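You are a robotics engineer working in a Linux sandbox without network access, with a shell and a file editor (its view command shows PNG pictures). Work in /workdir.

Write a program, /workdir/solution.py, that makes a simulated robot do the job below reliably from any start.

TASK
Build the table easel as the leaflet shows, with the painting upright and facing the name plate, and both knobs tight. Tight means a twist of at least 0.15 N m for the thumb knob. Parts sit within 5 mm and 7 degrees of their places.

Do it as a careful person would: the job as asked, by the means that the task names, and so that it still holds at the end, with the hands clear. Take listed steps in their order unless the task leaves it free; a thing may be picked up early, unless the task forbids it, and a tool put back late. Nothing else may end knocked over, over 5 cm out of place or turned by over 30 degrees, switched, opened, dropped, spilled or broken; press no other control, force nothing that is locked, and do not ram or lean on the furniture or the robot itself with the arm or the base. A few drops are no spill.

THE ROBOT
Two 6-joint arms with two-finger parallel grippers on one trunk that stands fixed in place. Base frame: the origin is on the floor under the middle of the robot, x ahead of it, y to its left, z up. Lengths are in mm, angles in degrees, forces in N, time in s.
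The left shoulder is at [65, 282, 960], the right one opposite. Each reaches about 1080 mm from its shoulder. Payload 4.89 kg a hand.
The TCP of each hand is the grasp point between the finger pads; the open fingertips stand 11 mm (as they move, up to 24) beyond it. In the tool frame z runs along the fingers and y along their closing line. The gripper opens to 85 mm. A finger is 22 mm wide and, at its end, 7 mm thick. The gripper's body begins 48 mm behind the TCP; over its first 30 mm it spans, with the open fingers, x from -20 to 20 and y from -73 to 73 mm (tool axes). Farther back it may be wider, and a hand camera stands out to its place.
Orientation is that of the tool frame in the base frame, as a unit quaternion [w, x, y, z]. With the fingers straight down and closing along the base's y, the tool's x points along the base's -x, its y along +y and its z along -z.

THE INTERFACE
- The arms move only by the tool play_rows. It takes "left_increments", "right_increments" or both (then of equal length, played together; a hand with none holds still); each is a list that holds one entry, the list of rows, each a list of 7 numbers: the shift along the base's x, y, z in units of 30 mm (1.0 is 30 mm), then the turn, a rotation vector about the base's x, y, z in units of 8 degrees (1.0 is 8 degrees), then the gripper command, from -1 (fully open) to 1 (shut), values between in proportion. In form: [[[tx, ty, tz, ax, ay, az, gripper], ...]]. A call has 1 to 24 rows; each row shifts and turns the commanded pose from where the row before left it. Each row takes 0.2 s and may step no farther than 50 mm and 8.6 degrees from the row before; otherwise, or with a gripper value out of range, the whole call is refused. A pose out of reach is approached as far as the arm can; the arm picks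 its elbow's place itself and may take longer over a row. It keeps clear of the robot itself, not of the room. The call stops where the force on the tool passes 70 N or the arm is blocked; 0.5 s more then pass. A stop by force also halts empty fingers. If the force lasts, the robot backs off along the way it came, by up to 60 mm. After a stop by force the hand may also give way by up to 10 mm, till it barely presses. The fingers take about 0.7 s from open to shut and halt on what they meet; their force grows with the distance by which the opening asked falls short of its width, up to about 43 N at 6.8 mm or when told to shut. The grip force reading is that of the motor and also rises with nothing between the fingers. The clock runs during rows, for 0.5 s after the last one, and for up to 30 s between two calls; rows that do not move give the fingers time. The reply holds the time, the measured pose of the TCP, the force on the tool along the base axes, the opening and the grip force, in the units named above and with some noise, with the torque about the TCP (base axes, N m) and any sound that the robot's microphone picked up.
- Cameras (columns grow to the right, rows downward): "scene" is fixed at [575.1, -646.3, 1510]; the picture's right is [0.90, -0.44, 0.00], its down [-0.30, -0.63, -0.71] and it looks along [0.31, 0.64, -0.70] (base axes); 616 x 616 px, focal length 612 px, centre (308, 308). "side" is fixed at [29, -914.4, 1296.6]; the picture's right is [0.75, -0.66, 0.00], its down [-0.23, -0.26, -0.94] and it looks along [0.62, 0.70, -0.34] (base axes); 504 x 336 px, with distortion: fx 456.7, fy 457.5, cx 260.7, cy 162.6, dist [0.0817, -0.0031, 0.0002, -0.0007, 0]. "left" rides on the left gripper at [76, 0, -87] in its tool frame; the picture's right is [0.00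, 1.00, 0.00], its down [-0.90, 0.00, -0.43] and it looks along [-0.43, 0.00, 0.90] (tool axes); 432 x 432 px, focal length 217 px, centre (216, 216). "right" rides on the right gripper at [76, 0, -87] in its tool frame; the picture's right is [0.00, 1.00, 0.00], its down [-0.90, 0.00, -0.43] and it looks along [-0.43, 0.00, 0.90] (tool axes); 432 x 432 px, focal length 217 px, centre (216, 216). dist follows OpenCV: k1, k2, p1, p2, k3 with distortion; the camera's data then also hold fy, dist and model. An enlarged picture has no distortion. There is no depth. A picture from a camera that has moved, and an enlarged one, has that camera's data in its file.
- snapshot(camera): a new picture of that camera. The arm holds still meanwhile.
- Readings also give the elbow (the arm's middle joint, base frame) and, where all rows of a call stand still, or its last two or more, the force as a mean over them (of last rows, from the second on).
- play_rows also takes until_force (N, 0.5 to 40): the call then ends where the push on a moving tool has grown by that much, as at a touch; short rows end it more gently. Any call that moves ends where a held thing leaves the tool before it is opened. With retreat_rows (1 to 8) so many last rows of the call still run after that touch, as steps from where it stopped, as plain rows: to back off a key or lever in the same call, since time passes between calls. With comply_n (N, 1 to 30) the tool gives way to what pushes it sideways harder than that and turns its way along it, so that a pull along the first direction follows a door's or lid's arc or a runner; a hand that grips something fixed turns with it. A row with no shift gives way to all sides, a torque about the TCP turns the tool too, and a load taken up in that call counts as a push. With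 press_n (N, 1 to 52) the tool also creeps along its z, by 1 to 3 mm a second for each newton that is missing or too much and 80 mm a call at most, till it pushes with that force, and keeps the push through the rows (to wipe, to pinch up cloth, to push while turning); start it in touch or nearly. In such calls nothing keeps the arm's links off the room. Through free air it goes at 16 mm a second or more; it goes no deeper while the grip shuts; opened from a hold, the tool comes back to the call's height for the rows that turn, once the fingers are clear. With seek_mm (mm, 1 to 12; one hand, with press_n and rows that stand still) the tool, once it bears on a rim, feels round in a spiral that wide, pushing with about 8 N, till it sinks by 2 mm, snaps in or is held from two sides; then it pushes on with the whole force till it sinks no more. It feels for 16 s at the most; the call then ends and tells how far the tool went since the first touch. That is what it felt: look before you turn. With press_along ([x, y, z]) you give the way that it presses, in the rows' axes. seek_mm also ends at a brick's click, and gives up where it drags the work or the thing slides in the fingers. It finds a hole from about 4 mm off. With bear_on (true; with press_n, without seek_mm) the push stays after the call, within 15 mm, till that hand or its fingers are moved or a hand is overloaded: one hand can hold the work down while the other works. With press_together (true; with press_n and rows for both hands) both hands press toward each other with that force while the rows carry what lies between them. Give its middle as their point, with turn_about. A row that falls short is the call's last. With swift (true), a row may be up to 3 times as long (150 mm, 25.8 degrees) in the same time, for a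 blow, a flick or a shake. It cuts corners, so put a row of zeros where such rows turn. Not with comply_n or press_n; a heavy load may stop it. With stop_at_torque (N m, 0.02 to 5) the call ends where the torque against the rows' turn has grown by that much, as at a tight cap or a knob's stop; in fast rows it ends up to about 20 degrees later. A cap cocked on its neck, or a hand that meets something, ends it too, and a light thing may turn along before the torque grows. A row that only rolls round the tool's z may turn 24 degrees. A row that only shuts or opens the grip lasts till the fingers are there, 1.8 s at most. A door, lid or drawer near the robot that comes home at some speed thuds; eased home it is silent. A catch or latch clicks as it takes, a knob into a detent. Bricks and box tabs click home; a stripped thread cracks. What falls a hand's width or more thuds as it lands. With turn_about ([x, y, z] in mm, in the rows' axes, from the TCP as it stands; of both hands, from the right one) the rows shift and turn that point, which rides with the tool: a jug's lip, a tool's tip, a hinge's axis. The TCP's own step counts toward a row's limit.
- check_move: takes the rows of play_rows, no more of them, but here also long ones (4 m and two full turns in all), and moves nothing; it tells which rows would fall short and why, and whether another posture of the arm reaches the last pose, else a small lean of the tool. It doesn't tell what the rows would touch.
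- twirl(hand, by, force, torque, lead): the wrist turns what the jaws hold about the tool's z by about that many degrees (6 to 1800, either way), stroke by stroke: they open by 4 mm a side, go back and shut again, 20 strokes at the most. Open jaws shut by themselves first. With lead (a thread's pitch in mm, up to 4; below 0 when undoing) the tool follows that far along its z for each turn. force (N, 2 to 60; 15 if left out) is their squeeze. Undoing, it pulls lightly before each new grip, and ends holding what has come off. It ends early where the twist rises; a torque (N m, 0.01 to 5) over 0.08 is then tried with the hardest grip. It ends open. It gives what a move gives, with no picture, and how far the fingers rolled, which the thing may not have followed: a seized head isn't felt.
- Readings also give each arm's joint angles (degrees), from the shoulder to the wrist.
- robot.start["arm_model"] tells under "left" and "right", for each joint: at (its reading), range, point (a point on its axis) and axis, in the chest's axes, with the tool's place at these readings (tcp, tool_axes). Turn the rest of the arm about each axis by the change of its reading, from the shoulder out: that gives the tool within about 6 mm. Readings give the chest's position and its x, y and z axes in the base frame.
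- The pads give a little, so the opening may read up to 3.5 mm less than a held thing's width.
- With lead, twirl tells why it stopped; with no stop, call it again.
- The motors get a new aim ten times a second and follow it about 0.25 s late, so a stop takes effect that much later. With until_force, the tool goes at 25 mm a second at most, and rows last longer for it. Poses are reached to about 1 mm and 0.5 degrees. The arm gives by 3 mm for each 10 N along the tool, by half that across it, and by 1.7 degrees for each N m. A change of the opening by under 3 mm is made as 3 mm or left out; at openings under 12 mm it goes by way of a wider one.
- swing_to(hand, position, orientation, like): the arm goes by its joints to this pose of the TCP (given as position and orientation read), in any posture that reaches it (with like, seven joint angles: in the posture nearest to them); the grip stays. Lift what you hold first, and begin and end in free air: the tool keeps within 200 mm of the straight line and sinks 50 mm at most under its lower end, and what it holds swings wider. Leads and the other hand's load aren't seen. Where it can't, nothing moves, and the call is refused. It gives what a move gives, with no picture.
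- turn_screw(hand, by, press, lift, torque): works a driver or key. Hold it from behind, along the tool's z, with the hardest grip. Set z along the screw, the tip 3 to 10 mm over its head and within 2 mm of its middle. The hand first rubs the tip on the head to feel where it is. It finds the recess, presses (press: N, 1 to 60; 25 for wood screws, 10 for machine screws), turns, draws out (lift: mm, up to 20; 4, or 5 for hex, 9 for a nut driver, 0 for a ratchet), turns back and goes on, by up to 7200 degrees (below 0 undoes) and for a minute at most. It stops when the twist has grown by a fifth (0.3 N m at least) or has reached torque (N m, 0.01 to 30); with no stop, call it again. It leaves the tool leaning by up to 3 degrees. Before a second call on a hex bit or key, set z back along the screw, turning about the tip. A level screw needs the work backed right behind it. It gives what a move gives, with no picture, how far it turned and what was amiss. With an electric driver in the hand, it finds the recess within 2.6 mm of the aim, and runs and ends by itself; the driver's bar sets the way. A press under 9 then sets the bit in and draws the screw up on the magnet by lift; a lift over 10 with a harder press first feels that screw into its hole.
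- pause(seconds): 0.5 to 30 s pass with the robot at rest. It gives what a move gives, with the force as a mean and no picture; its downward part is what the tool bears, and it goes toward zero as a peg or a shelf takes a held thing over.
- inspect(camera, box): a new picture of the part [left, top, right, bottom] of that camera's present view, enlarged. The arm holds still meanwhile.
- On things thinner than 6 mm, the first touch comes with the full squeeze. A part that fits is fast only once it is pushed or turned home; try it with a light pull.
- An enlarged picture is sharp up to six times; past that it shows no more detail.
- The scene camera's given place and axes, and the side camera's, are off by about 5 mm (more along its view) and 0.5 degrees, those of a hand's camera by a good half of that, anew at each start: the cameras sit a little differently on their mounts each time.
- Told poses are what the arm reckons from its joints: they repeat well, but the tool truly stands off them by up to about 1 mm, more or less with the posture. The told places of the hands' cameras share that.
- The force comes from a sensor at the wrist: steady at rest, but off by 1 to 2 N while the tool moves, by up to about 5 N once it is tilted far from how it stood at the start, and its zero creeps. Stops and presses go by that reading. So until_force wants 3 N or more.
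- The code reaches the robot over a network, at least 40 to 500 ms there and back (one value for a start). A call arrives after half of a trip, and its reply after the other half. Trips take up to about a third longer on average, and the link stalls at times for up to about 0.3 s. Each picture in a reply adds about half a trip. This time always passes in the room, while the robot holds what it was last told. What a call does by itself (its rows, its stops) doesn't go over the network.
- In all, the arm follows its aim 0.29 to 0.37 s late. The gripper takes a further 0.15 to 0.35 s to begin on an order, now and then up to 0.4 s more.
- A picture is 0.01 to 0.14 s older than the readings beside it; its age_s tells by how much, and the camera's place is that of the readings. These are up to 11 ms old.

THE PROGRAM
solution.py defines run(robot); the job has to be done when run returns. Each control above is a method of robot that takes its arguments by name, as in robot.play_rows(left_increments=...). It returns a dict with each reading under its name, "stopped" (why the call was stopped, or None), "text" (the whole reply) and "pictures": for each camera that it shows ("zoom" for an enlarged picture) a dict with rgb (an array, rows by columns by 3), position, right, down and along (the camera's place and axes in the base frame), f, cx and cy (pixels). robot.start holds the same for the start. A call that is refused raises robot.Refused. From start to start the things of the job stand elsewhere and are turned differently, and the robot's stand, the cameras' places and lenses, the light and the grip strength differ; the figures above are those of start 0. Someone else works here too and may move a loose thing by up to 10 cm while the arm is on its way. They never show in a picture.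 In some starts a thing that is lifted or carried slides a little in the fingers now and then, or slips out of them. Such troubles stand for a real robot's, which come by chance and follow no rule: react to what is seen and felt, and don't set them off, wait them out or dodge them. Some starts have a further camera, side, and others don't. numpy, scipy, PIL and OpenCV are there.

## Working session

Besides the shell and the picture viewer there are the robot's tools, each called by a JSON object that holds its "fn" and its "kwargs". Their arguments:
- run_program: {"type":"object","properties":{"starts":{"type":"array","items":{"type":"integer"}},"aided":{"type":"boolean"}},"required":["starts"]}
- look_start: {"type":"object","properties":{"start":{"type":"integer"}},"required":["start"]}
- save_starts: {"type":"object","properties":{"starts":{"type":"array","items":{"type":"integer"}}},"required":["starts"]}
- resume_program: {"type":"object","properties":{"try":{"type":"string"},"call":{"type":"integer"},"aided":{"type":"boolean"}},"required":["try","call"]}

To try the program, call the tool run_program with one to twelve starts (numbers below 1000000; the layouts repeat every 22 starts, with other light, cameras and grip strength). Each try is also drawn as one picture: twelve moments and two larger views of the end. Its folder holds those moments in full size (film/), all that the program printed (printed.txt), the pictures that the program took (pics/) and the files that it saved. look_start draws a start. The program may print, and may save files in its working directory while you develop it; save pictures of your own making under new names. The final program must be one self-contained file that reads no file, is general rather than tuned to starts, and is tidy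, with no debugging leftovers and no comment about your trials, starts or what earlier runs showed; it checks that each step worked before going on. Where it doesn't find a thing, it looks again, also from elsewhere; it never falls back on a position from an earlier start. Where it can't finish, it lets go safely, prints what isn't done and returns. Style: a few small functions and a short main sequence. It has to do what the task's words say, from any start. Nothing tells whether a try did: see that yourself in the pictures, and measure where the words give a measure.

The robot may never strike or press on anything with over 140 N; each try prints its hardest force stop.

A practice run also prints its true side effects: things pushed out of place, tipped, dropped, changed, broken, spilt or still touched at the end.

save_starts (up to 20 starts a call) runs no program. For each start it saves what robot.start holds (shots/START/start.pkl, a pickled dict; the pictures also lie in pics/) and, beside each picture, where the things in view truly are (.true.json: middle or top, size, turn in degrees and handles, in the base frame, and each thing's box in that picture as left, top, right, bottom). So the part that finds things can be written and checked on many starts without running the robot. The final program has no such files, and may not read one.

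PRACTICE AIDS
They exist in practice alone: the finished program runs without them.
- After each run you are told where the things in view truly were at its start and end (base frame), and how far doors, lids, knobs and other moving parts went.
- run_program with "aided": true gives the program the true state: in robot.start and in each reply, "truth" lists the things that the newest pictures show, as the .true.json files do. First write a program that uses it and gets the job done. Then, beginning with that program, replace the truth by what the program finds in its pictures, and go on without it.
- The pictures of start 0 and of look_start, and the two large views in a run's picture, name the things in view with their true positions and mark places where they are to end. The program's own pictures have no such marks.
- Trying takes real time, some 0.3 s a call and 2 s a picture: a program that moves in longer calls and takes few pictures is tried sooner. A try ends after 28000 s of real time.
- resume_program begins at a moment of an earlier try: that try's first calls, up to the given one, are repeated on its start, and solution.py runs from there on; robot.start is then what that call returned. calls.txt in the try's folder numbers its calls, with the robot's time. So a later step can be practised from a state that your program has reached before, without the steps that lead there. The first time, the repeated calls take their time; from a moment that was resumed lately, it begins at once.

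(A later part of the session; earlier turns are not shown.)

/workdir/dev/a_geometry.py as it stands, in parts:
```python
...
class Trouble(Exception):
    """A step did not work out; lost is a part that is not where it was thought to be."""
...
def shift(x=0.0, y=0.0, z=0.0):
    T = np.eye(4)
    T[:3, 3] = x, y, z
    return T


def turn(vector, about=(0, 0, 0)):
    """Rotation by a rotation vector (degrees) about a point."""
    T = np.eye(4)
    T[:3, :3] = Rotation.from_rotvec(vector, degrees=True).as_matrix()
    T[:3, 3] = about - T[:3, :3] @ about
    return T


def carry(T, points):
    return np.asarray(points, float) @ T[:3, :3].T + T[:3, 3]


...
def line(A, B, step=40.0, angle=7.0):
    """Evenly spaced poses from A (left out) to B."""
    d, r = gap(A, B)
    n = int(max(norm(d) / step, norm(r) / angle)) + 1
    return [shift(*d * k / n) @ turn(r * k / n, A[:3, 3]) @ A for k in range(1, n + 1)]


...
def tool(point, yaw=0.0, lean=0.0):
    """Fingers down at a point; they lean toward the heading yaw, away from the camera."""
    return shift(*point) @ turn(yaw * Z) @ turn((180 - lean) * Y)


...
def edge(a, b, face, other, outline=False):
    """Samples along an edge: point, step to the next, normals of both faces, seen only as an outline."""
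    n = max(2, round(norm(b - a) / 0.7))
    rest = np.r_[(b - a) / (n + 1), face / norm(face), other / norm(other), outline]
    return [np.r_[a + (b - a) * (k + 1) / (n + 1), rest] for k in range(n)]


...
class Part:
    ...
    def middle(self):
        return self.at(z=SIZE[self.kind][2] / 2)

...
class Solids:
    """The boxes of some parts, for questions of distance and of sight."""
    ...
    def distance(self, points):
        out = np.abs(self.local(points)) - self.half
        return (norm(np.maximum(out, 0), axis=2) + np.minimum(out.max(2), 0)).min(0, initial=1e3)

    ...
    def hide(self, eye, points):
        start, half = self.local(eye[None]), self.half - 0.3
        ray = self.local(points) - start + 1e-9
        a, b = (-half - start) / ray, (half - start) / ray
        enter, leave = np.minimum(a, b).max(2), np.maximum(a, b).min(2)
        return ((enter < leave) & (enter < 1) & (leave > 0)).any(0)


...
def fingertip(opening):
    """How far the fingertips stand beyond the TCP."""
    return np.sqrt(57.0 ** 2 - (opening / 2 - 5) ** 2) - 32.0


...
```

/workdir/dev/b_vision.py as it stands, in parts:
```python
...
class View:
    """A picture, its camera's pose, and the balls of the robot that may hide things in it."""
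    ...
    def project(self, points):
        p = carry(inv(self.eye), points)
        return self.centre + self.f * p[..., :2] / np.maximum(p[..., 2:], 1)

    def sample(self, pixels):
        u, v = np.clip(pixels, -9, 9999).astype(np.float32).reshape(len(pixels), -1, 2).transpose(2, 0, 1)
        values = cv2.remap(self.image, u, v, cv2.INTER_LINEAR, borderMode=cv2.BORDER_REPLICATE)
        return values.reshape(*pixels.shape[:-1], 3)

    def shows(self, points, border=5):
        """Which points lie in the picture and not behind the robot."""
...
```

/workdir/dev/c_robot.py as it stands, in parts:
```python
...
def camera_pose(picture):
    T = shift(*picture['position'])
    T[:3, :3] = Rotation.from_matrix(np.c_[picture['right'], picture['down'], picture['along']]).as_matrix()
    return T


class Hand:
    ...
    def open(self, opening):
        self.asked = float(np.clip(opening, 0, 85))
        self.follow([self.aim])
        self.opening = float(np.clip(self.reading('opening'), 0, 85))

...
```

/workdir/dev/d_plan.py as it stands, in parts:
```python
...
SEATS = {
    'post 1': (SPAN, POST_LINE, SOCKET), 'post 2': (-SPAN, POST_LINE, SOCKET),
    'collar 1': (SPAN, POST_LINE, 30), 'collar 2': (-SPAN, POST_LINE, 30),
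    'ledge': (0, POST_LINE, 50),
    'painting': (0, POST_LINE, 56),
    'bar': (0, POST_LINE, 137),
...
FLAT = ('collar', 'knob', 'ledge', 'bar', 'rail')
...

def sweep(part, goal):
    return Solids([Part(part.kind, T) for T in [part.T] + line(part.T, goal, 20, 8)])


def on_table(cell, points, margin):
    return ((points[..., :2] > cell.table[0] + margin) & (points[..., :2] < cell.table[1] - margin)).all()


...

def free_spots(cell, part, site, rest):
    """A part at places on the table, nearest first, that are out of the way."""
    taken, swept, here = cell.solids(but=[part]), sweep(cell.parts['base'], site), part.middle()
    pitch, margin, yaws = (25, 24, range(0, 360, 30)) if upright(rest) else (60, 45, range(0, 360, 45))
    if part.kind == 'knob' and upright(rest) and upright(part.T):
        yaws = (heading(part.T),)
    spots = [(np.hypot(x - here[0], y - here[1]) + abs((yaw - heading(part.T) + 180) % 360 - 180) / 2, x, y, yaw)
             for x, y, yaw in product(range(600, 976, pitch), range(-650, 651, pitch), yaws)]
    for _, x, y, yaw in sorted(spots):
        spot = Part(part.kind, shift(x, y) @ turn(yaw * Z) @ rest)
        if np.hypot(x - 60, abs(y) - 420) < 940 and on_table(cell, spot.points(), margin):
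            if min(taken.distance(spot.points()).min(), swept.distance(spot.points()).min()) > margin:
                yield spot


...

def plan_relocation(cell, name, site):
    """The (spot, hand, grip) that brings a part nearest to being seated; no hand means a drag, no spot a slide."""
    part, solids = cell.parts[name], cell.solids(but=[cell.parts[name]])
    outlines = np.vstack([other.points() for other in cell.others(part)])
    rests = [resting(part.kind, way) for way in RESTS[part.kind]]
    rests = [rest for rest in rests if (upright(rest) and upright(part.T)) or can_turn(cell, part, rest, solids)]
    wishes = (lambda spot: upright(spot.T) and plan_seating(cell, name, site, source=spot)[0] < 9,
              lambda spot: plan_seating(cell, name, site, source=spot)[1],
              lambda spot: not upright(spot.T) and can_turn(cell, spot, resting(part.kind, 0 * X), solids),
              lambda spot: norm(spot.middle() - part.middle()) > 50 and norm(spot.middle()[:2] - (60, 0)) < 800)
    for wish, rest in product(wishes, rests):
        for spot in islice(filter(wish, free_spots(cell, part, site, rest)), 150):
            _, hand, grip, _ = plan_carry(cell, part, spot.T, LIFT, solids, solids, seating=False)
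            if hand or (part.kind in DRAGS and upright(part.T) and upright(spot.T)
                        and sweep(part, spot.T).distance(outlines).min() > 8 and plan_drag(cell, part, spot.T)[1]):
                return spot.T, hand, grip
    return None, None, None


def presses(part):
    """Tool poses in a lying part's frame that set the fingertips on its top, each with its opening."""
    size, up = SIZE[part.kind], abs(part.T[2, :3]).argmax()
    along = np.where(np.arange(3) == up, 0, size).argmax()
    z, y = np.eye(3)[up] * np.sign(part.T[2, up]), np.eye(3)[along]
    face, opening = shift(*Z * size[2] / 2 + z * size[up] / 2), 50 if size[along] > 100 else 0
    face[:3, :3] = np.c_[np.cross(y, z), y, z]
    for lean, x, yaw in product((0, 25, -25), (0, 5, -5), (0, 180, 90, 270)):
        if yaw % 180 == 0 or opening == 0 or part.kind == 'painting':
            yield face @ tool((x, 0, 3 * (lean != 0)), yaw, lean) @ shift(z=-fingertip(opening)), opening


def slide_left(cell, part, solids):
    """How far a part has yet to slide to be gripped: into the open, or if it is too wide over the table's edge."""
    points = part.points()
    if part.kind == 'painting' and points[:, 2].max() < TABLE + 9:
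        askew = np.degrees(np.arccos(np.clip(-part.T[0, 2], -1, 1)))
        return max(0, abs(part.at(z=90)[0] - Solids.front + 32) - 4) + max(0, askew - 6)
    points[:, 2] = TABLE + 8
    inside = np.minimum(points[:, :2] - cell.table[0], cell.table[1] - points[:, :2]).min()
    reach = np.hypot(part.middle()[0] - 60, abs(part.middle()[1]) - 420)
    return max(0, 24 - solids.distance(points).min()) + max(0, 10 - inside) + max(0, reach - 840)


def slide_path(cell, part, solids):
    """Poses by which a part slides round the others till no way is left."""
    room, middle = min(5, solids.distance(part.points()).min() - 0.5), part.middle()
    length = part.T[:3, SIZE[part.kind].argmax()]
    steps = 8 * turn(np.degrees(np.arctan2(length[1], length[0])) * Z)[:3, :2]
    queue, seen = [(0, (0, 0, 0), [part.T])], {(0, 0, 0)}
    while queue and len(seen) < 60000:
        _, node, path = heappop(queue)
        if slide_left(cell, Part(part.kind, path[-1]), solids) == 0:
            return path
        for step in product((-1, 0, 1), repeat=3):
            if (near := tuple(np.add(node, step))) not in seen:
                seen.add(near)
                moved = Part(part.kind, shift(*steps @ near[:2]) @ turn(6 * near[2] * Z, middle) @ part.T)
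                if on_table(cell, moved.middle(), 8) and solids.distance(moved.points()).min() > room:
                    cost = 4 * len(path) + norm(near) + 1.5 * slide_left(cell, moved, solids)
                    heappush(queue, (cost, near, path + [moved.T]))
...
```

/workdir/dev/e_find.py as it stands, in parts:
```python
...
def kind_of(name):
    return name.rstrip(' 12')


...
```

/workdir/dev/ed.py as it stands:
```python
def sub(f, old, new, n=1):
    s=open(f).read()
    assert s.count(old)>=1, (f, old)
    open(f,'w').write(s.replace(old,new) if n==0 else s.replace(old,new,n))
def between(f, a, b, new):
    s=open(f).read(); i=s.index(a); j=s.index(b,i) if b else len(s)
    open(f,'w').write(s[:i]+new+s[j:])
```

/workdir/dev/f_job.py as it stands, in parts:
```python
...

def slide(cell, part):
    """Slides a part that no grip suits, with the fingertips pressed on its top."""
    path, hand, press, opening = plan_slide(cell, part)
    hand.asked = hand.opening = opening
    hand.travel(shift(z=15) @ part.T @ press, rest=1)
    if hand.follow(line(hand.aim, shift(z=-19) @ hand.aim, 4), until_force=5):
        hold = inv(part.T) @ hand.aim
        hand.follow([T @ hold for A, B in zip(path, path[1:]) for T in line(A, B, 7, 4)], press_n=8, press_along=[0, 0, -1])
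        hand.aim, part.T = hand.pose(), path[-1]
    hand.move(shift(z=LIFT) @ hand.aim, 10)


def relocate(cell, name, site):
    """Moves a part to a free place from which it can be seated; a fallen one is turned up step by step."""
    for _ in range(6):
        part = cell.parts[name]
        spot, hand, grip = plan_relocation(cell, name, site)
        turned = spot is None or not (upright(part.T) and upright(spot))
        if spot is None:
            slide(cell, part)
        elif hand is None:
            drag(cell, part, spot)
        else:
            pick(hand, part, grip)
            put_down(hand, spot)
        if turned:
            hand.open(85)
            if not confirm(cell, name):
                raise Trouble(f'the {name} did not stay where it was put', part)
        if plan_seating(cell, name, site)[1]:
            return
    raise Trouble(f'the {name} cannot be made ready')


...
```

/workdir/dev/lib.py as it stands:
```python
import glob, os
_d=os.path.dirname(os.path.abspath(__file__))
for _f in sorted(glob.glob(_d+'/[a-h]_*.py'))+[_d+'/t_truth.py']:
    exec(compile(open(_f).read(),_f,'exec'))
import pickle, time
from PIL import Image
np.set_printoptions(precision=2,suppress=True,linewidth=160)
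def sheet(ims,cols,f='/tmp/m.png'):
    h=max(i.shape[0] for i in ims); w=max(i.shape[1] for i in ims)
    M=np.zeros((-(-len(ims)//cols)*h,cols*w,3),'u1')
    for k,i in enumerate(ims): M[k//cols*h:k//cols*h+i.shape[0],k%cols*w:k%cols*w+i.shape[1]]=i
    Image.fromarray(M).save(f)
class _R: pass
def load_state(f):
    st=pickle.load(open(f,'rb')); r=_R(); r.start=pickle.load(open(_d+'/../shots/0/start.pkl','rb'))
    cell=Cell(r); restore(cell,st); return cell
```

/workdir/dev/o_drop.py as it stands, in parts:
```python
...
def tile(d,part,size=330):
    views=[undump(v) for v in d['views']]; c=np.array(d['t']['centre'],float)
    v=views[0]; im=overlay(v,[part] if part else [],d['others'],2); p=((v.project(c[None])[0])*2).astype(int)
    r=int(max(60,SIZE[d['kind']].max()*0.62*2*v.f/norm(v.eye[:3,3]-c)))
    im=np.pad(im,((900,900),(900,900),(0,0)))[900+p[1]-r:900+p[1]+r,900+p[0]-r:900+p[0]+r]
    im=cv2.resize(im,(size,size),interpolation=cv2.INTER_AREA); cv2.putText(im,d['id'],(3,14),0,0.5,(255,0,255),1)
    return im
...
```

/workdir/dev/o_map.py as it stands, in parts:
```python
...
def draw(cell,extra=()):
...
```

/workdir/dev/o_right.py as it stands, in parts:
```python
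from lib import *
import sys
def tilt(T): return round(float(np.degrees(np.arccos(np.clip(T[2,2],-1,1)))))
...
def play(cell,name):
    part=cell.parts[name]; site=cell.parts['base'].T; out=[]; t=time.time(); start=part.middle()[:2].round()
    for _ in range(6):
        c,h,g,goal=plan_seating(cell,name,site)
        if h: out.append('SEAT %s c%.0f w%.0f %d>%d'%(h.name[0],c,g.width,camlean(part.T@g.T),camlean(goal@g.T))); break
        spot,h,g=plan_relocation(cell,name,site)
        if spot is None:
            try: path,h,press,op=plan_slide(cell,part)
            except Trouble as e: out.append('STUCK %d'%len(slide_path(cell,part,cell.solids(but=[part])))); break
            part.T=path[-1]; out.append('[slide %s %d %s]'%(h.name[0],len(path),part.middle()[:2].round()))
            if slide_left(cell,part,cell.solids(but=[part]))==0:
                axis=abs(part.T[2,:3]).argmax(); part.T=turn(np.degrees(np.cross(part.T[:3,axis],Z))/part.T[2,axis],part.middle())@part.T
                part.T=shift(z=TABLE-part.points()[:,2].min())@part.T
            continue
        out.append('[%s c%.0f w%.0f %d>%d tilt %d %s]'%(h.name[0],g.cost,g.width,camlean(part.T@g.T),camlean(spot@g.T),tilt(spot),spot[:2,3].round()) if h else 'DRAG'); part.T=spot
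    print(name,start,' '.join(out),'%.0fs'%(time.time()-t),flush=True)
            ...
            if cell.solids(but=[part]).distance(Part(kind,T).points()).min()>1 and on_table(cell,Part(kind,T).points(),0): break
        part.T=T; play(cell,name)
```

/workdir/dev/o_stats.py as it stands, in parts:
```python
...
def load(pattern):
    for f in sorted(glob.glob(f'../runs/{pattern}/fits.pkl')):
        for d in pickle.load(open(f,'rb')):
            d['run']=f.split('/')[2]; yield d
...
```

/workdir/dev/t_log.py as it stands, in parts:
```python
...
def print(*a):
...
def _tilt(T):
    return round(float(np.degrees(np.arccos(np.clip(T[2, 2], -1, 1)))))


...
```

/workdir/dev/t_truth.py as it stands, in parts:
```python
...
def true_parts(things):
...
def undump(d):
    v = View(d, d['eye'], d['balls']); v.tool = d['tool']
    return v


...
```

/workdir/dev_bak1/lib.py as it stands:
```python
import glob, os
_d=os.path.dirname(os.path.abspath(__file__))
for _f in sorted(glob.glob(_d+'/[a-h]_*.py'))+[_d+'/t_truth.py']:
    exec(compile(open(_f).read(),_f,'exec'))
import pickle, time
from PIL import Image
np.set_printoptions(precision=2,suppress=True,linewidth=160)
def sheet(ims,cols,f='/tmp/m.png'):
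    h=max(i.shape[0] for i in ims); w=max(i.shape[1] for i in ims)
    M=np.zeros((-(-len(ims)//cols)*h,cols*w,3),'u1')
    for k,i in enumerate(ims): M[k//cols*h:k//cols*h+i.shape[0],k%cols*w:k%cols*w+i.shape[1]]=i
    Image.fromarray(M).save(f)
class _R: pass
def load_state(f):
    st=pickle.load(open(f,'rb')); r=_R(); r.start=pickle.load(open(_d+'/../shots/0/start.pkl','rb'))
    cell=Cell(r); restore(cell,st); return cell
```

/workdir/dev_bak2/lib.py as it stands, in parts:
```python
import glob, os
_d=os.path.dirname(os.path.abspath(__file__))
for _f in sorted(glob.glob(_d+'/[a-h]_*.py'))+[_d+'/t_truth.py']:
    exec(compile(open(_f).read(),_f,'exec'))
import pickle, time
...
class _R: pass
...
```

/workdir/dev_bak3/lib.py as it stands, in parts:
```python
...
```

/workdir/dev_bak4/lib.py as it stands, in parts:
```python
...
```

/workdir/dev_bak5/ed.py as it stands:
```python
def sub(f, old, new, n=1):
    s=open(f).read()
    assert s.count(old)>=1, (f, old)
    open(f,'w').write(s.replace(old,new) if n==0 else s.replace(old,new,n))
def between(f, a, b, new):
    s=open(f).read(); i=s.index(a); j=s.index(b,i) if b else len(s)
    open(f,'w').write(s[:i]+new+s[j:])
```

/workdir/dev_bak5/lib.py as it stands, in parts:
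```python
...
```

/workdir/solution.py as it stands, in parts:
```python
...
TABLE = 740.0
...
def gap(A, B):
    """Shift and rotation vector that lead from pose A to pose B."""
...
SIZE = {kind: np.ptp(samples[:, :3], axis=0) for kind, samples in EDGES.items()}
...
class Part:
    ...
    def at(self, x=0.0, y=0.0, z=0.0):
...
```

```bash
cd /workdir/dev; grep -n "relocate'" t_*.py | cut -c1-220; cat o_map.py | head -30; ls -d ../runs/020_start*/state_crest.pkl | head -3
```

```text
t_log.py:173:    print('  relocate', name, 'tilt', _tilt(cell.parts[name].T), '->', _tilt(spot), spot[:3, 3].round(), 'cpu %.0f' % (_time.process_time() - t0))
from o_plan import *
def draw(cell,extra=()):
    im=np.full((700,1500,3),255,'u1')
    px=lambda p:np.c_[750-p[:,1],1250-p[:,0]].astype(np.int32)
    cv2.rectangle(im,*map(tuple,px(cell.table).tolist()),(200,200,200),1)
    for y in (420,-420):
        for r in (830,900): cv2.circle(im,tuple(px(np.array([[60,y]]))[0].tolist()),r,(180,220,255),1)
    for n,p in list(cell.parts.items())+list(extra):
        cv2.polylines(im,[px(carry(p.T,oblong(*SIZE[p.kind][:2],0)))],True,(0,0,0) if n in cell.parts else (255,0,0),1)
        cv2.putText(im,n,tuple(px(p.at()[None])[0].tolist()),0,0.4,(0,100,0),1)
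    return im
if __name__=='__main__':
    ims=[]
    for s in map(int,sys.argv[1:]):
        cell=layout(s); site,away=choose_site(cell); ims.append(draw(cell,[('site',Part('base',site))]))
        print({n:(p.at()[:2].round(),round(heading(p.T))) for n,p in cell.parts.items()})
    sheet(ims,1)
../runs/020_start17/state_crest.pkl
../runs/020_start26/state_crest.pkl
../runs/020_start27/state_crest.pkl
```

```bash
cd /workdir/dev; python - <<'EOF'
from ed import *
sub('t_log.py',"""'->', _tilt(spot), spot[:3, 3].round(), 'cpu""","""'->', 'slide' if spot is None else (_tilt(spot), spot[:3, 3].round()), 'cpu""")
open('t_log.py','a').write('''

_plan_slide = plan_slide


def plan_slide(cell, part):
    t0 = _time.process_time()
    r = _plan_slide(cell, part)
    print('  slide', part.kind, r[1].name, len(r[0]), 'steps', part.middle().round(), '->', Part(part.kind, r[0][-1]).middle().round(), 'turn', gap(part.T, r[0][-1])[1].round(), 'cpu %.0f' % (_time.process_time() - t0))
    return r
''')
EOF
cat > o_m2.py <<'EOF'
from o_map import *
import glob
ims=[cv2.resize(draw(load_state(f)),None,fx=.6,fy=.6,interpolation=cv2.INTER_AREA)[90:] for f in sorted(glob.glob('../runs/020_start*/state_ledge.pkl'))]
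sheet(ims,2)
print(sorted(glob.glob('../runs/020_start*/state_ledge.pkl')))
EOF
python o_m2.py
```

```text
['../runs/020_start17/state_ledge.pkl', '../runs/020_start26/state_ledge.pkl', '../runs/020_start27/state_ledge.pkl', '../runs/020_start38/state_ledge.pkl', '../runs/020_start40/state_ledge.pkl', '../runs/020_start47/state_ledge.pkl', '../runs/020_start6/state_ledge.pkl', '../runs/020_start69/state_ledge.pkl']
```

View /tmp/m.png

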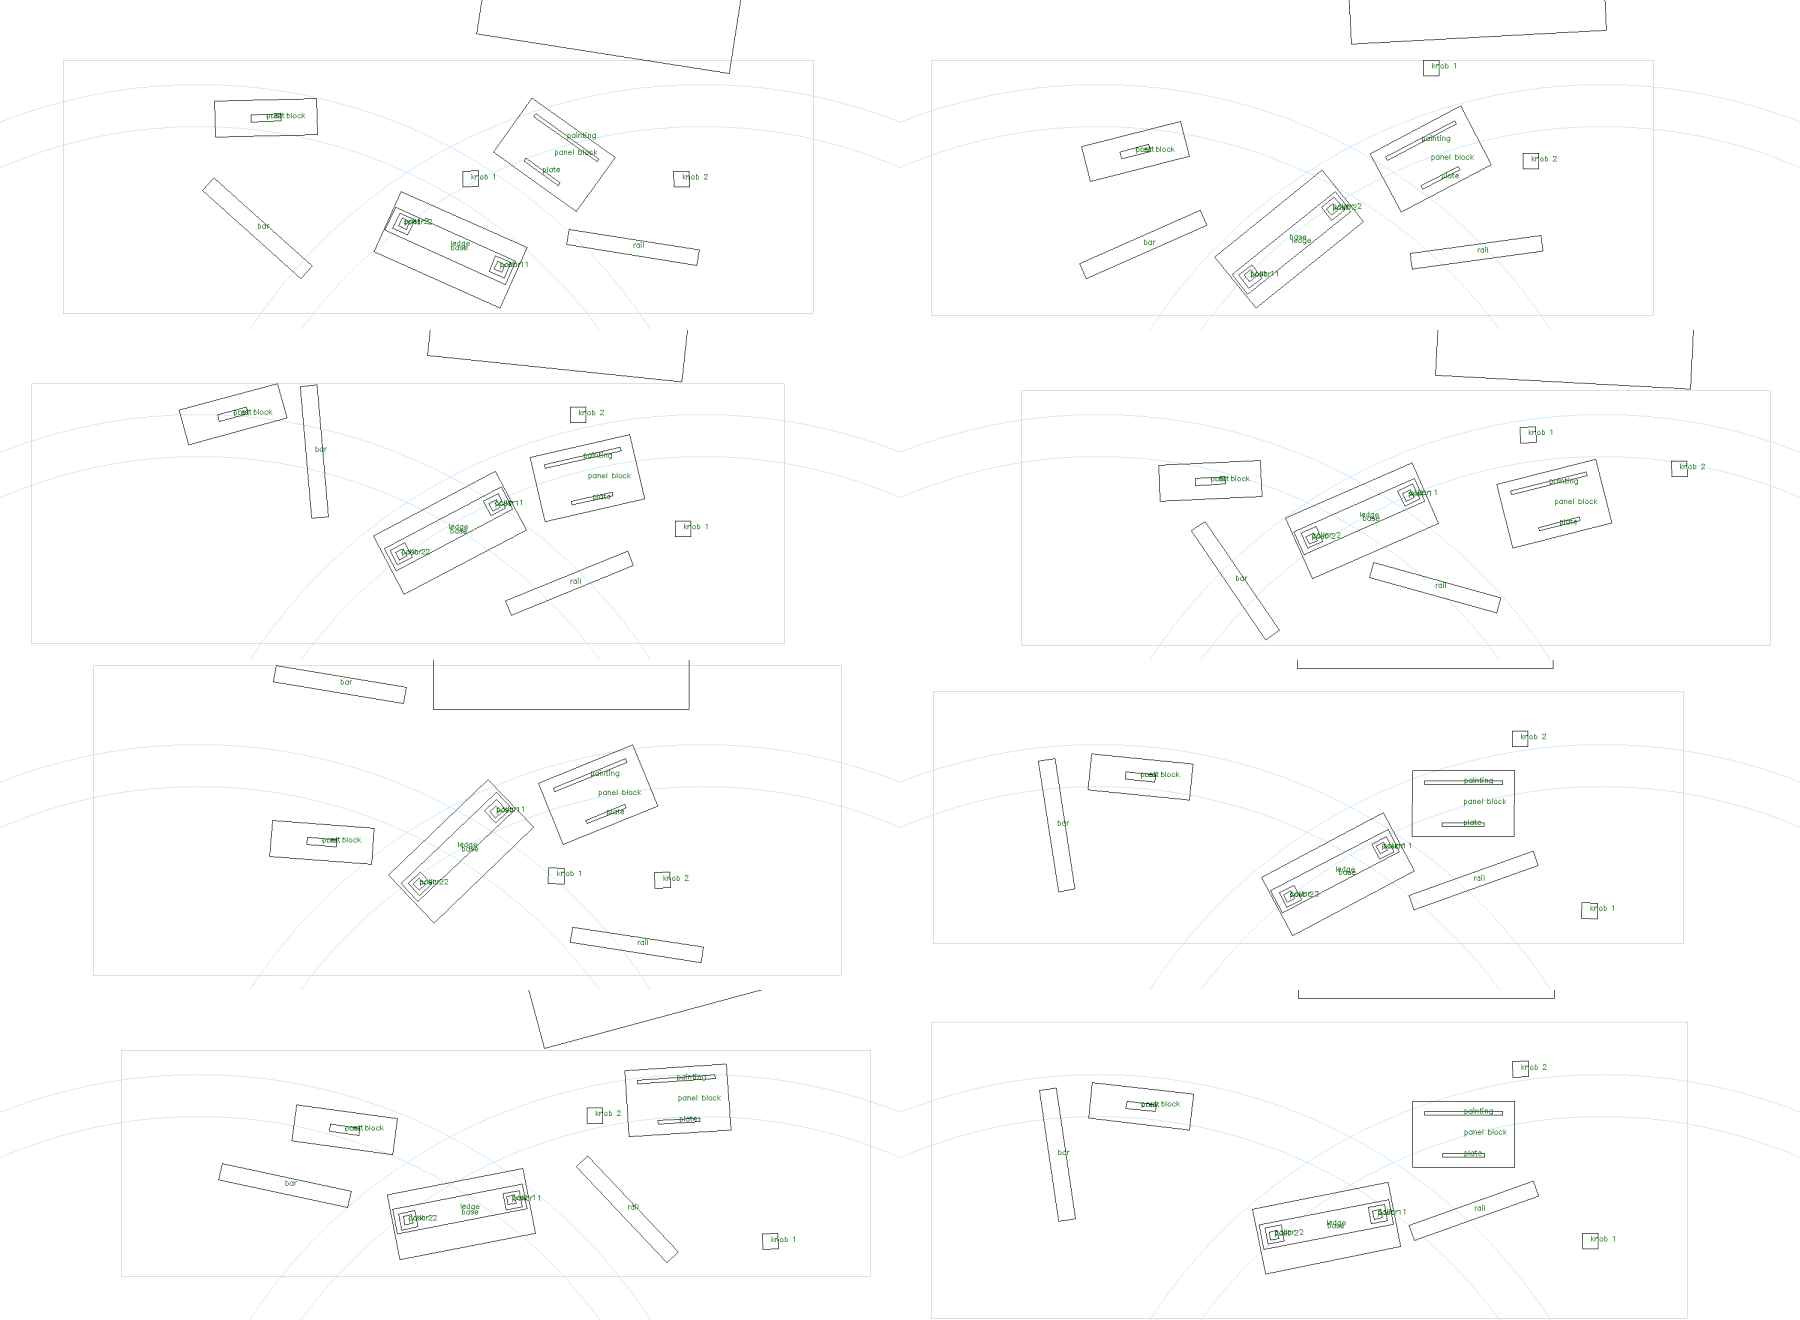

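```bash
cd /workdir/dev; python - <<'EOF'
from ed import *
between('d_plan.py','def presses(part):',None,'''def presses(part):
    """Tool poses in a lying part's frame that set the fingertips on its top, each with its opening."""
    size, up = SIZE[part.kind], abs(part.T[2, :3]).argmax()
    along = np.where(np.arange(3) == up, 0, size).argmax()
    z, y = np.eye(3)[up] * np.sign(part.T[2, up]), np.eye(3)[along]
    face, opening = shift(*Z * size[2] / 2 + z * size[up] / 2), 50 if size[along] > 100 else 0
    face[:3, :3] = np.c_[np.cross(y, z), y, z]
    spots = ((0, 0), (5, 0), (-5, 0), (0, size[along] / 5), (0, -size[along] / 5))
    for spot, lean, yaw in product(spots, (0, 25, -25, 40), (0, 180, 90, 270)):
        if yaw % 180 == 0 or opening == 0 or part.kind == 'painting':
            yield face @ tool((*spot, abs(lean) / 8), yaw, lean) @ shift(z=-fingertip(opening)), opening


def reach(point):
    """How far a point lies from the nearer shoulder."""
    return np.hypot(point[0] - 60, abs(point[1]) - 420)


def slide_left(cell, part, solids):
    """How far a part has yet to slide to be gripped: into the open, or if it is too wide over the table's edge."""
    points = part.points()
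    if part.kind == 'painting' and points[:, 2].max() < TABLE + 9:
        askew = np.degrees(np.arccos(np.clip(-part.T[0, 2], -1, 1)))
        return max(0, abs(part.at(z=90)[0] - Solids.front + 32) - 4) + max(0, askew - 6)
    points[:, 2] = TABLE + 8
    inside = np.minimum(points[:, :2] - cell.table[0], cell.table[1] - points[:, :2]).min()
    return max(0, 24 - solids.distance(points).min()) + max(0, 10 - inside) + max(0, reach(part.middle()) - 860)


def slide_path(cell, part, solids):
    """Poses by which a part slides round the solids till no way is left; none if it is hemmed in."""
    room, middle = min(5, solids.distance(part.points()).min() - 0.5), part.middle()
    length = part.T[:3, SIZE[part.kind].argmax()]
    steps = 8 * turn(np.degrees(np.arctan2(length[1], length[0])) * Z)[:3, :2]
    turned = cache(lambda k: turn(6 * k * Z, middle) @ part.T)
    queue, seen = [(0, (0, 0, 0), 0, [part.T])], {(0, 0, 0)}
    while queue and len(seen) < 150000:
        rating, node, cost, path = heappop(queue)
        if rating == cost > 0:
            return path
        for step in product((-1, 0, 1), repeat=3):
            if (near := tuple(np.add(node, step))) not in seen:
                seen.add(near)
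                moved = Part(part.kind, shift(*steps @ near[:2]) @ turned(near[2]))
                if on_table(cell, here := moved.middle(), 8) and solids.distance(moved.points()).min() > room:
                    cramped = max(0, 100 - solids.distance(here[None] + 130 * Z)[0]) + max(0, reach(here) - 880)
                    total = cost + 3 * norm(step) + cramped / 5
                    heappush(queue, (total + 1.5 * slide_left(cell, moved, solids), near, total, path + [moved.T]))
    return []


def plan_slide(cell, part, path):
    """The (poses, hand, tool pose in the part's frame, opening) that slide a part farthest along a path."""
    solids = cell.solids(but=[part])
    options = [(list(takewhile(lambda T: hand.room(T @ press, solids, opening) > 3, path)), hand, press, opening)
               for (press, opening), hand in product(presses(part), cell.hands)]
    best = max(options, key=lambda option: len(option[0]))
    if len(best[0]) < 2:
        raise Trouble(f'the {part.kind} is out of reach')
    return best
''')
sub('d_plan.py','''def sweep(part, goal):
    return Solids([Part(part.kind, T) for T in [part.T] + line(part.T, goal, 20, 8)])
''','''def sweep(part, goal):
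    """The room that a part takes on its way to the goal."""
    return Solids([Part(part.kind, T) for T in [part.T] + line(part.T, goal, 20, 8)])
''')
sub('d_plan.py','''def free_spots(cell, part, site, rest):
    """A part at places on the table, nearest first, that are out of the way."""
    taken, swept, here = cell.solids(but=[part]), sweep(cell.parts['base'], site), part.middle()
''','''def free_spots(cell, part, lane, rest):
    """A part at places on the table, nearest first, that are free and off the lane."""
    taken, here = cell.solids(but=[part]), part.middle()
''')
sub('d_plan.py',"swept.distance(spot.points()).min()) > margin","lane.distance(spot.points()).min()) > margin")
sub('d_plan.py',"if np.hypot(x - 60, abs(y) - 420) < 940 and","if reach((x, y)) < 940 and")
sub('d_plan.py',"def plan_relocation(cell, name, site):","def plan_relocation(cell, name, site, lane):")
sub('d_plan.py',"free_spots(cell, part, site, rest)), 150)","free_spots(cell, part, lane, rest)), 150)")
s=open('d_plan.py').read(); r='''def reach(point):
    """How far a point lies from the nearer shoulder."""
    return np.hypot(point[0] - 60, abs(point[1]) - 420)


'''
s=s.replace(r,'').replace('def on_table(',r+'def on_table('); open('d_plan.py','w').write(s)
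sub('f_job.py','''def slide(cell, part):
    """Slides a part that no grip suits, with the fingertips pressed on its top."""
    path, hand, press, opening = plan_slide(cell, part)
''','''def clear_lane(cell, part, site):
    """A path along which a part can slide; for the wide painting, loose parts are set aside."""
    loose = [name for name in SEATS if part.kind == 'painting' and kind_of(name) in FLAT and name not in cell.seated]
    path = slide_path(cell, part, cell.solids(but=[part, *map(cell.parts.get, loose)]))
    lane = Solids([Part(part.kind, shift(z=TABLE - part.points()[:, 2].min()) @ T) for T in path])
    for name in loose:
        if lane.distance(cell.parts[name].points()).min() < 12:
            relocate(cell, name, site, lane)
    return path


def slide(cell, part, path):
    """Slides a part that no grip suits, with the fingertips pressed on its top."""
    path, hand, press, opening = plan_slide(cell, part, path)
''')
sub('f_job.py','''def relocate(cell, name, site):
    """Moves a part to a free place from which it can be seated; a fallen one is turned up step by step."""''','''def relocate(cell, name, site, lane=Solids([])):
    """Moves a part to a place off the lane from which it can be seated; a fallen one is turned up step by step."""''')
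sub('f_job.py',"plan_relocation(cell, name, site)","plan_relocation(cell, name, site, lane)")
sub('f_job.py',"            slide(cell, part)\n","            slide(cell, part, clear_lane(cell, part, site))\n")
sub('f_job.py','''.T):
            relocate(cell, name, site)
''','''.T):
            relocate(cell, name, site, sweep(cell.parts['base'], site))
''')
sub('t_log.py',"plan_relocation(cell, name, site)","plan_relocation(cell, name, site, lane)",0)
sub('t_log.py',"plan_slide(cell, part)","plan_slide(cell, part, path)",0)
sub('o_right.py','''        spot,h,g=plan_relocation(cell,name,site)
        if spot is None:
            try: path,h,press,op=plan_slide(cell,part)
            except Trouble as e: out.append('STUCK %d'%len(slide_path(cell,part,cell.solids(but=[part])))); break
''','''        spot,h,g=plan_relocation(cell,name,site,Solids([]))
        if spot is None:
            def fake(cell,n,site,lane):
                s,h,g=plan_relocation(cell,n,site,lane); out.append('(%s %s)'%(n,'NO' if s is None else s[:2,3].round()))
                if s is not None: cell.parts[n].T=s
            lib.relocate=fake
            path=clear_lane(cell,part,site)
            try: path,h,press,op=plan_slide(cell,part,path)
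            except Trouble as e: out.append('STUCK %d'%len(path)); break
''')
sub('o_right.py','import sys','import sys, lib')
sub('o_right.py','''        part.T=T; play(cell,name)''','''        keep={n:p.T for n,p in cell.parts.items()}; part.T=T; play(cell,name)
        for n in keep: cell.parts[n].T=keep[n]''')
EOF
grep -n "plan_relocation\|free_spots" o_plan.py
export OMP_NUM_THREADS=1; (timeout 550 python o_right.py 1 020_start{38,40,47,6}:painting > /tmp/a.txt 2>&1 &  timeout 550 python o_right.py 2 020_start{17,26,27,69}:painting > /tmp/b.txt 2>&1; wait); cat /tmp/a.txt /tmp/b.txt
```

```text
26:        spot,hand,grip=plan_relocation(cell,n,site)
painting [ 879. -197.] (rail [900. -25.]) [slide r 35 [ 586. -242.]] SEAT l c25 w6 90>15 4s
painting [ 863. -201.] (rail [900. -25.]) [slide r 30 [ 588. -233.]] SEAT l c25 w6 -90>0 3s
painting [ 925. -229.] (rail [ 650. -425.]) (knob 1 [ 925. -350.]) [slide r 25 [ 883. -175.]] [slide r 33 [ 589. -202.]] SEAT l c25 w6 90>0 6s
painting [ 912. -272.] (rail [ 675. -375.]) (knob 1 [ 925. -375.]) [slide r 49 [ 591. -126.]] SEAT l c26 w6 90>0 3s
painting [654. 123.] [slide l 22 [586. 128.]] SEAT l c25 w6 -90>15 2s
painting [ 712. -142.] (rail [ 625. -350.]) (knob 1 [ 750. -250.]) [slide l 14 [592. -67.]] SEAT l c26 w6 -90>0 2s
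painting [947. -89.] [slide r 2 [947. -81.]] STUCK 96 4s
painting [ 726. -286.] (rail [ 725. -450.]) (knob 2 [ 800. -475.]) [slide r 17 [ 589. -375.]] SEAT r c26 w6 90>-30 2s
painting [883.  42.] [slide l 40 [641. 281.]] SEAT l c25 w6 90>-15 2s
painting [ 992. -246.] (rail [850.  25.]) (knob 1 [ 675. -450.]) (knob 2 [ 975. -475.]) [slide r 53 [ 642. -339.]] SEAT r c26 w6 90>0 4s
painting [915.   5.] [slide l 12 [875.  74.]] [slide l 35 [641. 197.]] SEAT l c25 w6 -90>-15 3s
painting [932.   7.] [slide r 8 [887.  42.]] [slide l 40 [644. 301.]] SEAT l c26 w6 90>0 3s
painting [ 922. -138.] (rail [ 750. -425.]) (knob 2 [ 950. -250.]) [slide r 40 [ 634. -211.]] SEAT l c25 w6 90>0 2s
painting [872.   6.] (rail [ 750. -425.]) (knob 2 [ 925. -250.]) [slide r 74 [ 632. -218.]] SEAT l c25 w6 90>0 3s
painting [921. -97.] (rail [ 750. -400.]) (knob 2 [ 950. -250.]) [slide r 39 [ 639. -217.]] SEAT l c26 w6 -90>-15 2s
painting [ 920. -211.] (rail [ 750. -450.]) (knob 2 [ 850. -100.]) [slide r 28 [ 639. -277.]] SEAT l c26 w6 -90>-30 3s
painting [883.  -7.] (bar [725. 325.]) (knob 1 [ 775. -100.]) [slide l 53 [593. 177.]] SEAT r c26 w6 90>0 2s
painting [798. -48.] (bar [725. 325.]) (knob 1 [ 725. -150.]) [slide l 65 [594. 191.]] SEAT r c27 w6 90>0 3s
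painting [905. -13.] (bar [725. 325.]) (knob 1 [ 750. -100.]) [slide r 23 [823.   6.]] [slide l 48 [591. 169.]] SEAT r c25 w6 -90>0 4s
painting [882.   0.] (bar [725. 375.]) (knob 1 [775. -75.]) [slide l 46 [592. 301.]] SEAT r c26 w6 -90>-30 2s
painting [834. 146.] (bar [700. 500.]) [slide l 37 [588. 284.]] SEAT l c25 w6 90>15 2s
painting [916.  96.] (bar [700. 500.]) [slide l 50 [590. 286.]] SEAT l c26 w6 90>15 2s
painting [912.  29.] (bar [700. 525.]) [slide l 60 [592. 381.]] SEAT l c29 w6 -90>-30 3s
painting [865.  87.] (bar [700. 525.]) [slide l 44 [590. 372.]] SEAT l c28 w6 -90>-30 3s
painting [877.  44.] (bar [900. 275.]) [slide l 49 [591. 176.]] SEAT l c25 w6 90>0 2s
painting [ 921. -391.] (knob 1 [ 675. -500.]) [slide r 42 [ 592. -387.]] SEAT r c28 w6 90>-30 2s
painting [ 937. -129.] (bar [900. 250.]) (knob 2 [ 950. -350.]) [slide r 15 [932. -64.]] [slide l 3 [931. -49.]] [slide l 9 [912.  12.]] [slide r 12 [860.  90.]] [slide l 41 [593. 185.]] SEAT l c26 w6 90>15 7s
painting [926. -26.] (bar [900. 275.]) [slide r 5 [910.   4.]] [slide l 14 [856. 102.]] [slide l 35 [593. 153.]] SEAT l c26 w6 90>0 4s
painting [849.   5.] [slide l 60 [568. 314.]] SEAT r c27 w6 90>15 2s
painting [838. -10.] [slide l 77 [569. 233.]] SEAT l c27 w6 -90>0 2s
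painting [845. -11.] [slide l 55 [563. 359.]] SEAT r c25 w6 -90>-30 2s
painting [851.  11.] [slide l 50 [567. 208.]] SEAT l c25 w6 90>0 2s
```

```bash
cd /workdir/dev; sed -i 's/plan_relocation(cell,n,site)/plan_relocation(cell,n,site,sweep(cell.parts["base"],site))/' o_plan.py; cat > o_face.py <<'EOF'
from lib import *
import glob
ims=[]
for f in sorted(glob.glob('../runs/0[12][0789]_start*/fits.pkl')):
    out=[]
    for F in pickle.load(open(f,'rb')):
        if F['kind']!='painting' or F['q']<0.6: continue
        v=undump(F['views'][0]); p=Part('painting',F['after'])
        g=carry(p.T,list(product(np.linspace(-55,55,12),[0],np.linspace(20,80,7))))
        sight=v.eye[:3,3]-p.middle(); c=-sight@p.T[:3,1]/norm(sight)
        ok=v.shows(g)&~Solids([Part(k,T) for k,T in F['others']]).hide(v.eye[:3,3],g)
        if abs(c)<0.12 or ok.sum()<20: continue
        col=v.sample(v.project(g[ok])); br=2*np.log(col[:,2]/col[:,0])
        out.append('%s%.2f/%.2f'%('F' if c>0 else 'b',np.percentile(br,75),np.ptp(np.percentile(br,[10,90]))))
        if len(ims)<24 and len(out)==1: ims.append(cv2.resize(v.rgb,(280,280)))
    if out: print(f[8:20],*out)
sheet(ims,6)
EOF
python o_face.py
```

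```text
Traceback (most recent call last):
  File "/workdir/dev/o_face.py", line 17, in <module>
    sheet(ims,6)
    ~~~~~^^^^^^^
  File "/workdir/dev/lib.py", line 9, in sheet
    h=max(i.shape[0] for i in ims); w=max(i.shape[1] for i in ims)
ValueError: max() iterable argument is empty
```

View /tmp/m.png

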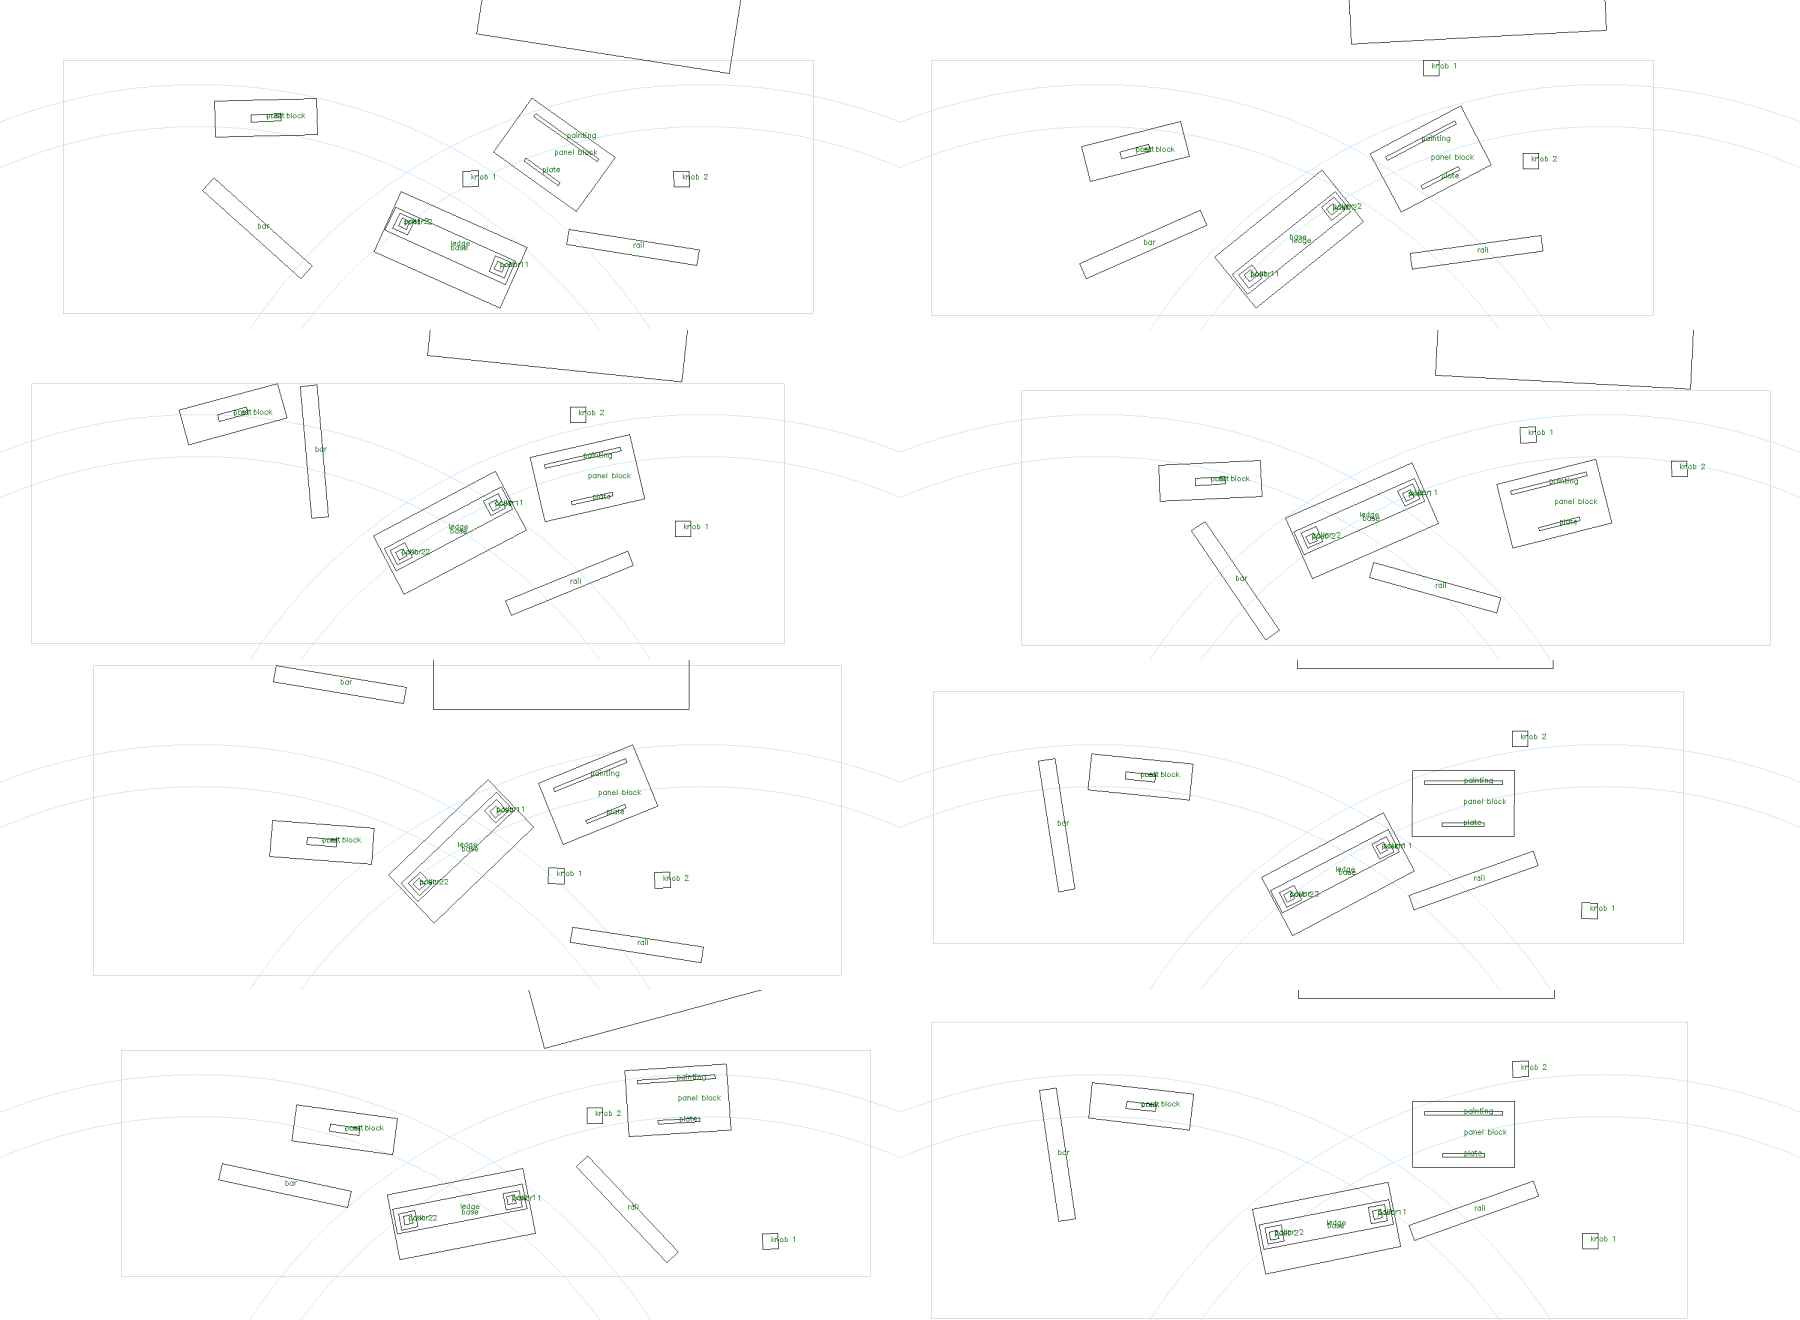

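```bash
cd /workdir/dev; cat > o_face.py <<'EOF'
from lib import *
import glob
ims=[]
def rect(v,T):
    g=carry(T,np.dstack([*np.meshgrid(np.linspace(-75,75,225),[0]*150)[:1],np.zeros((150,225)),np.tile(np.linspace(95,-5,150)[:,None],(1,225))]))
    return np.clip(v.sample(v.project(g))**2/256-8,0,255).astype('u1')
for f in sorted(glob.glob('../runs/019_start*/drops.pkl')):
    out=[]; best={}
    for d in pickle.load(open(f,'rb')):
        if 'painting' not in d['parts']: continue
        p=Part(*d['parts']['painting'])
        for v in map(undump,d['views']):
            g=carry(p.T,list(product(np.linspace(-55,55,12),[0],np.linspace(20,80,7))))
            sight=v.eye[:3,3]-p.middle(); c=-sight@p.T[:3,1]/norm(sight)
            ok=v.shows(g)
            if abs(c)<0.2 or ok.sum()<40: continue
            col=v.sample(v.project(g[ok])); br=2*np.log(col[:,2]/col[:,0])
            out.append('%s%.2f/%.2f'%('F' if c>0 else 'b',np.percentile(br,75),np.ptp(np.percentile(br,[10,90]))))
            best[c>0]=max(best.get(c>0,(0,)),(abs(c)*ok.sum(),rect(v,p.T)),key=lambda o:o[0])
    ims+=[b[1] for b in best.values()]
    if out: print(f[8:20],*sorted(out))
for f in sorted(glob.glob('../shots/*/start.pkl'),key=lambda f:int(f.split('/')[2]))[:22]:
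    st=pickle.load(open(f,'rb')); import json
    t=json.load(open(f.replace('start.pkl','pics/000_scene.true.json'))); t=t if isinstance(t,list) else t['things']
    P=true_parts(t); pic=st['pictures']['scene']
    if 'painting' in P: ims.append(rect(View(pic,camera_pose(pic),np.zeros((0,4))),P['painting'].T))
sheet(ims,7)
EOF
python o_face.py
```

```text
019_start101 F-0.08/0.76 F-0.10/0.59
019_start104 F-0.20/0.63
019_start105 F-0.24/0.42 F-0.25/0.42 F-0.25/0.62 F-0.25/0.65 F-0.26/0.65
019_start106 F-0.11/0.36 F-0.15/0.47
019_start107 F-0.23/0.26 F-0.24/0.24
```

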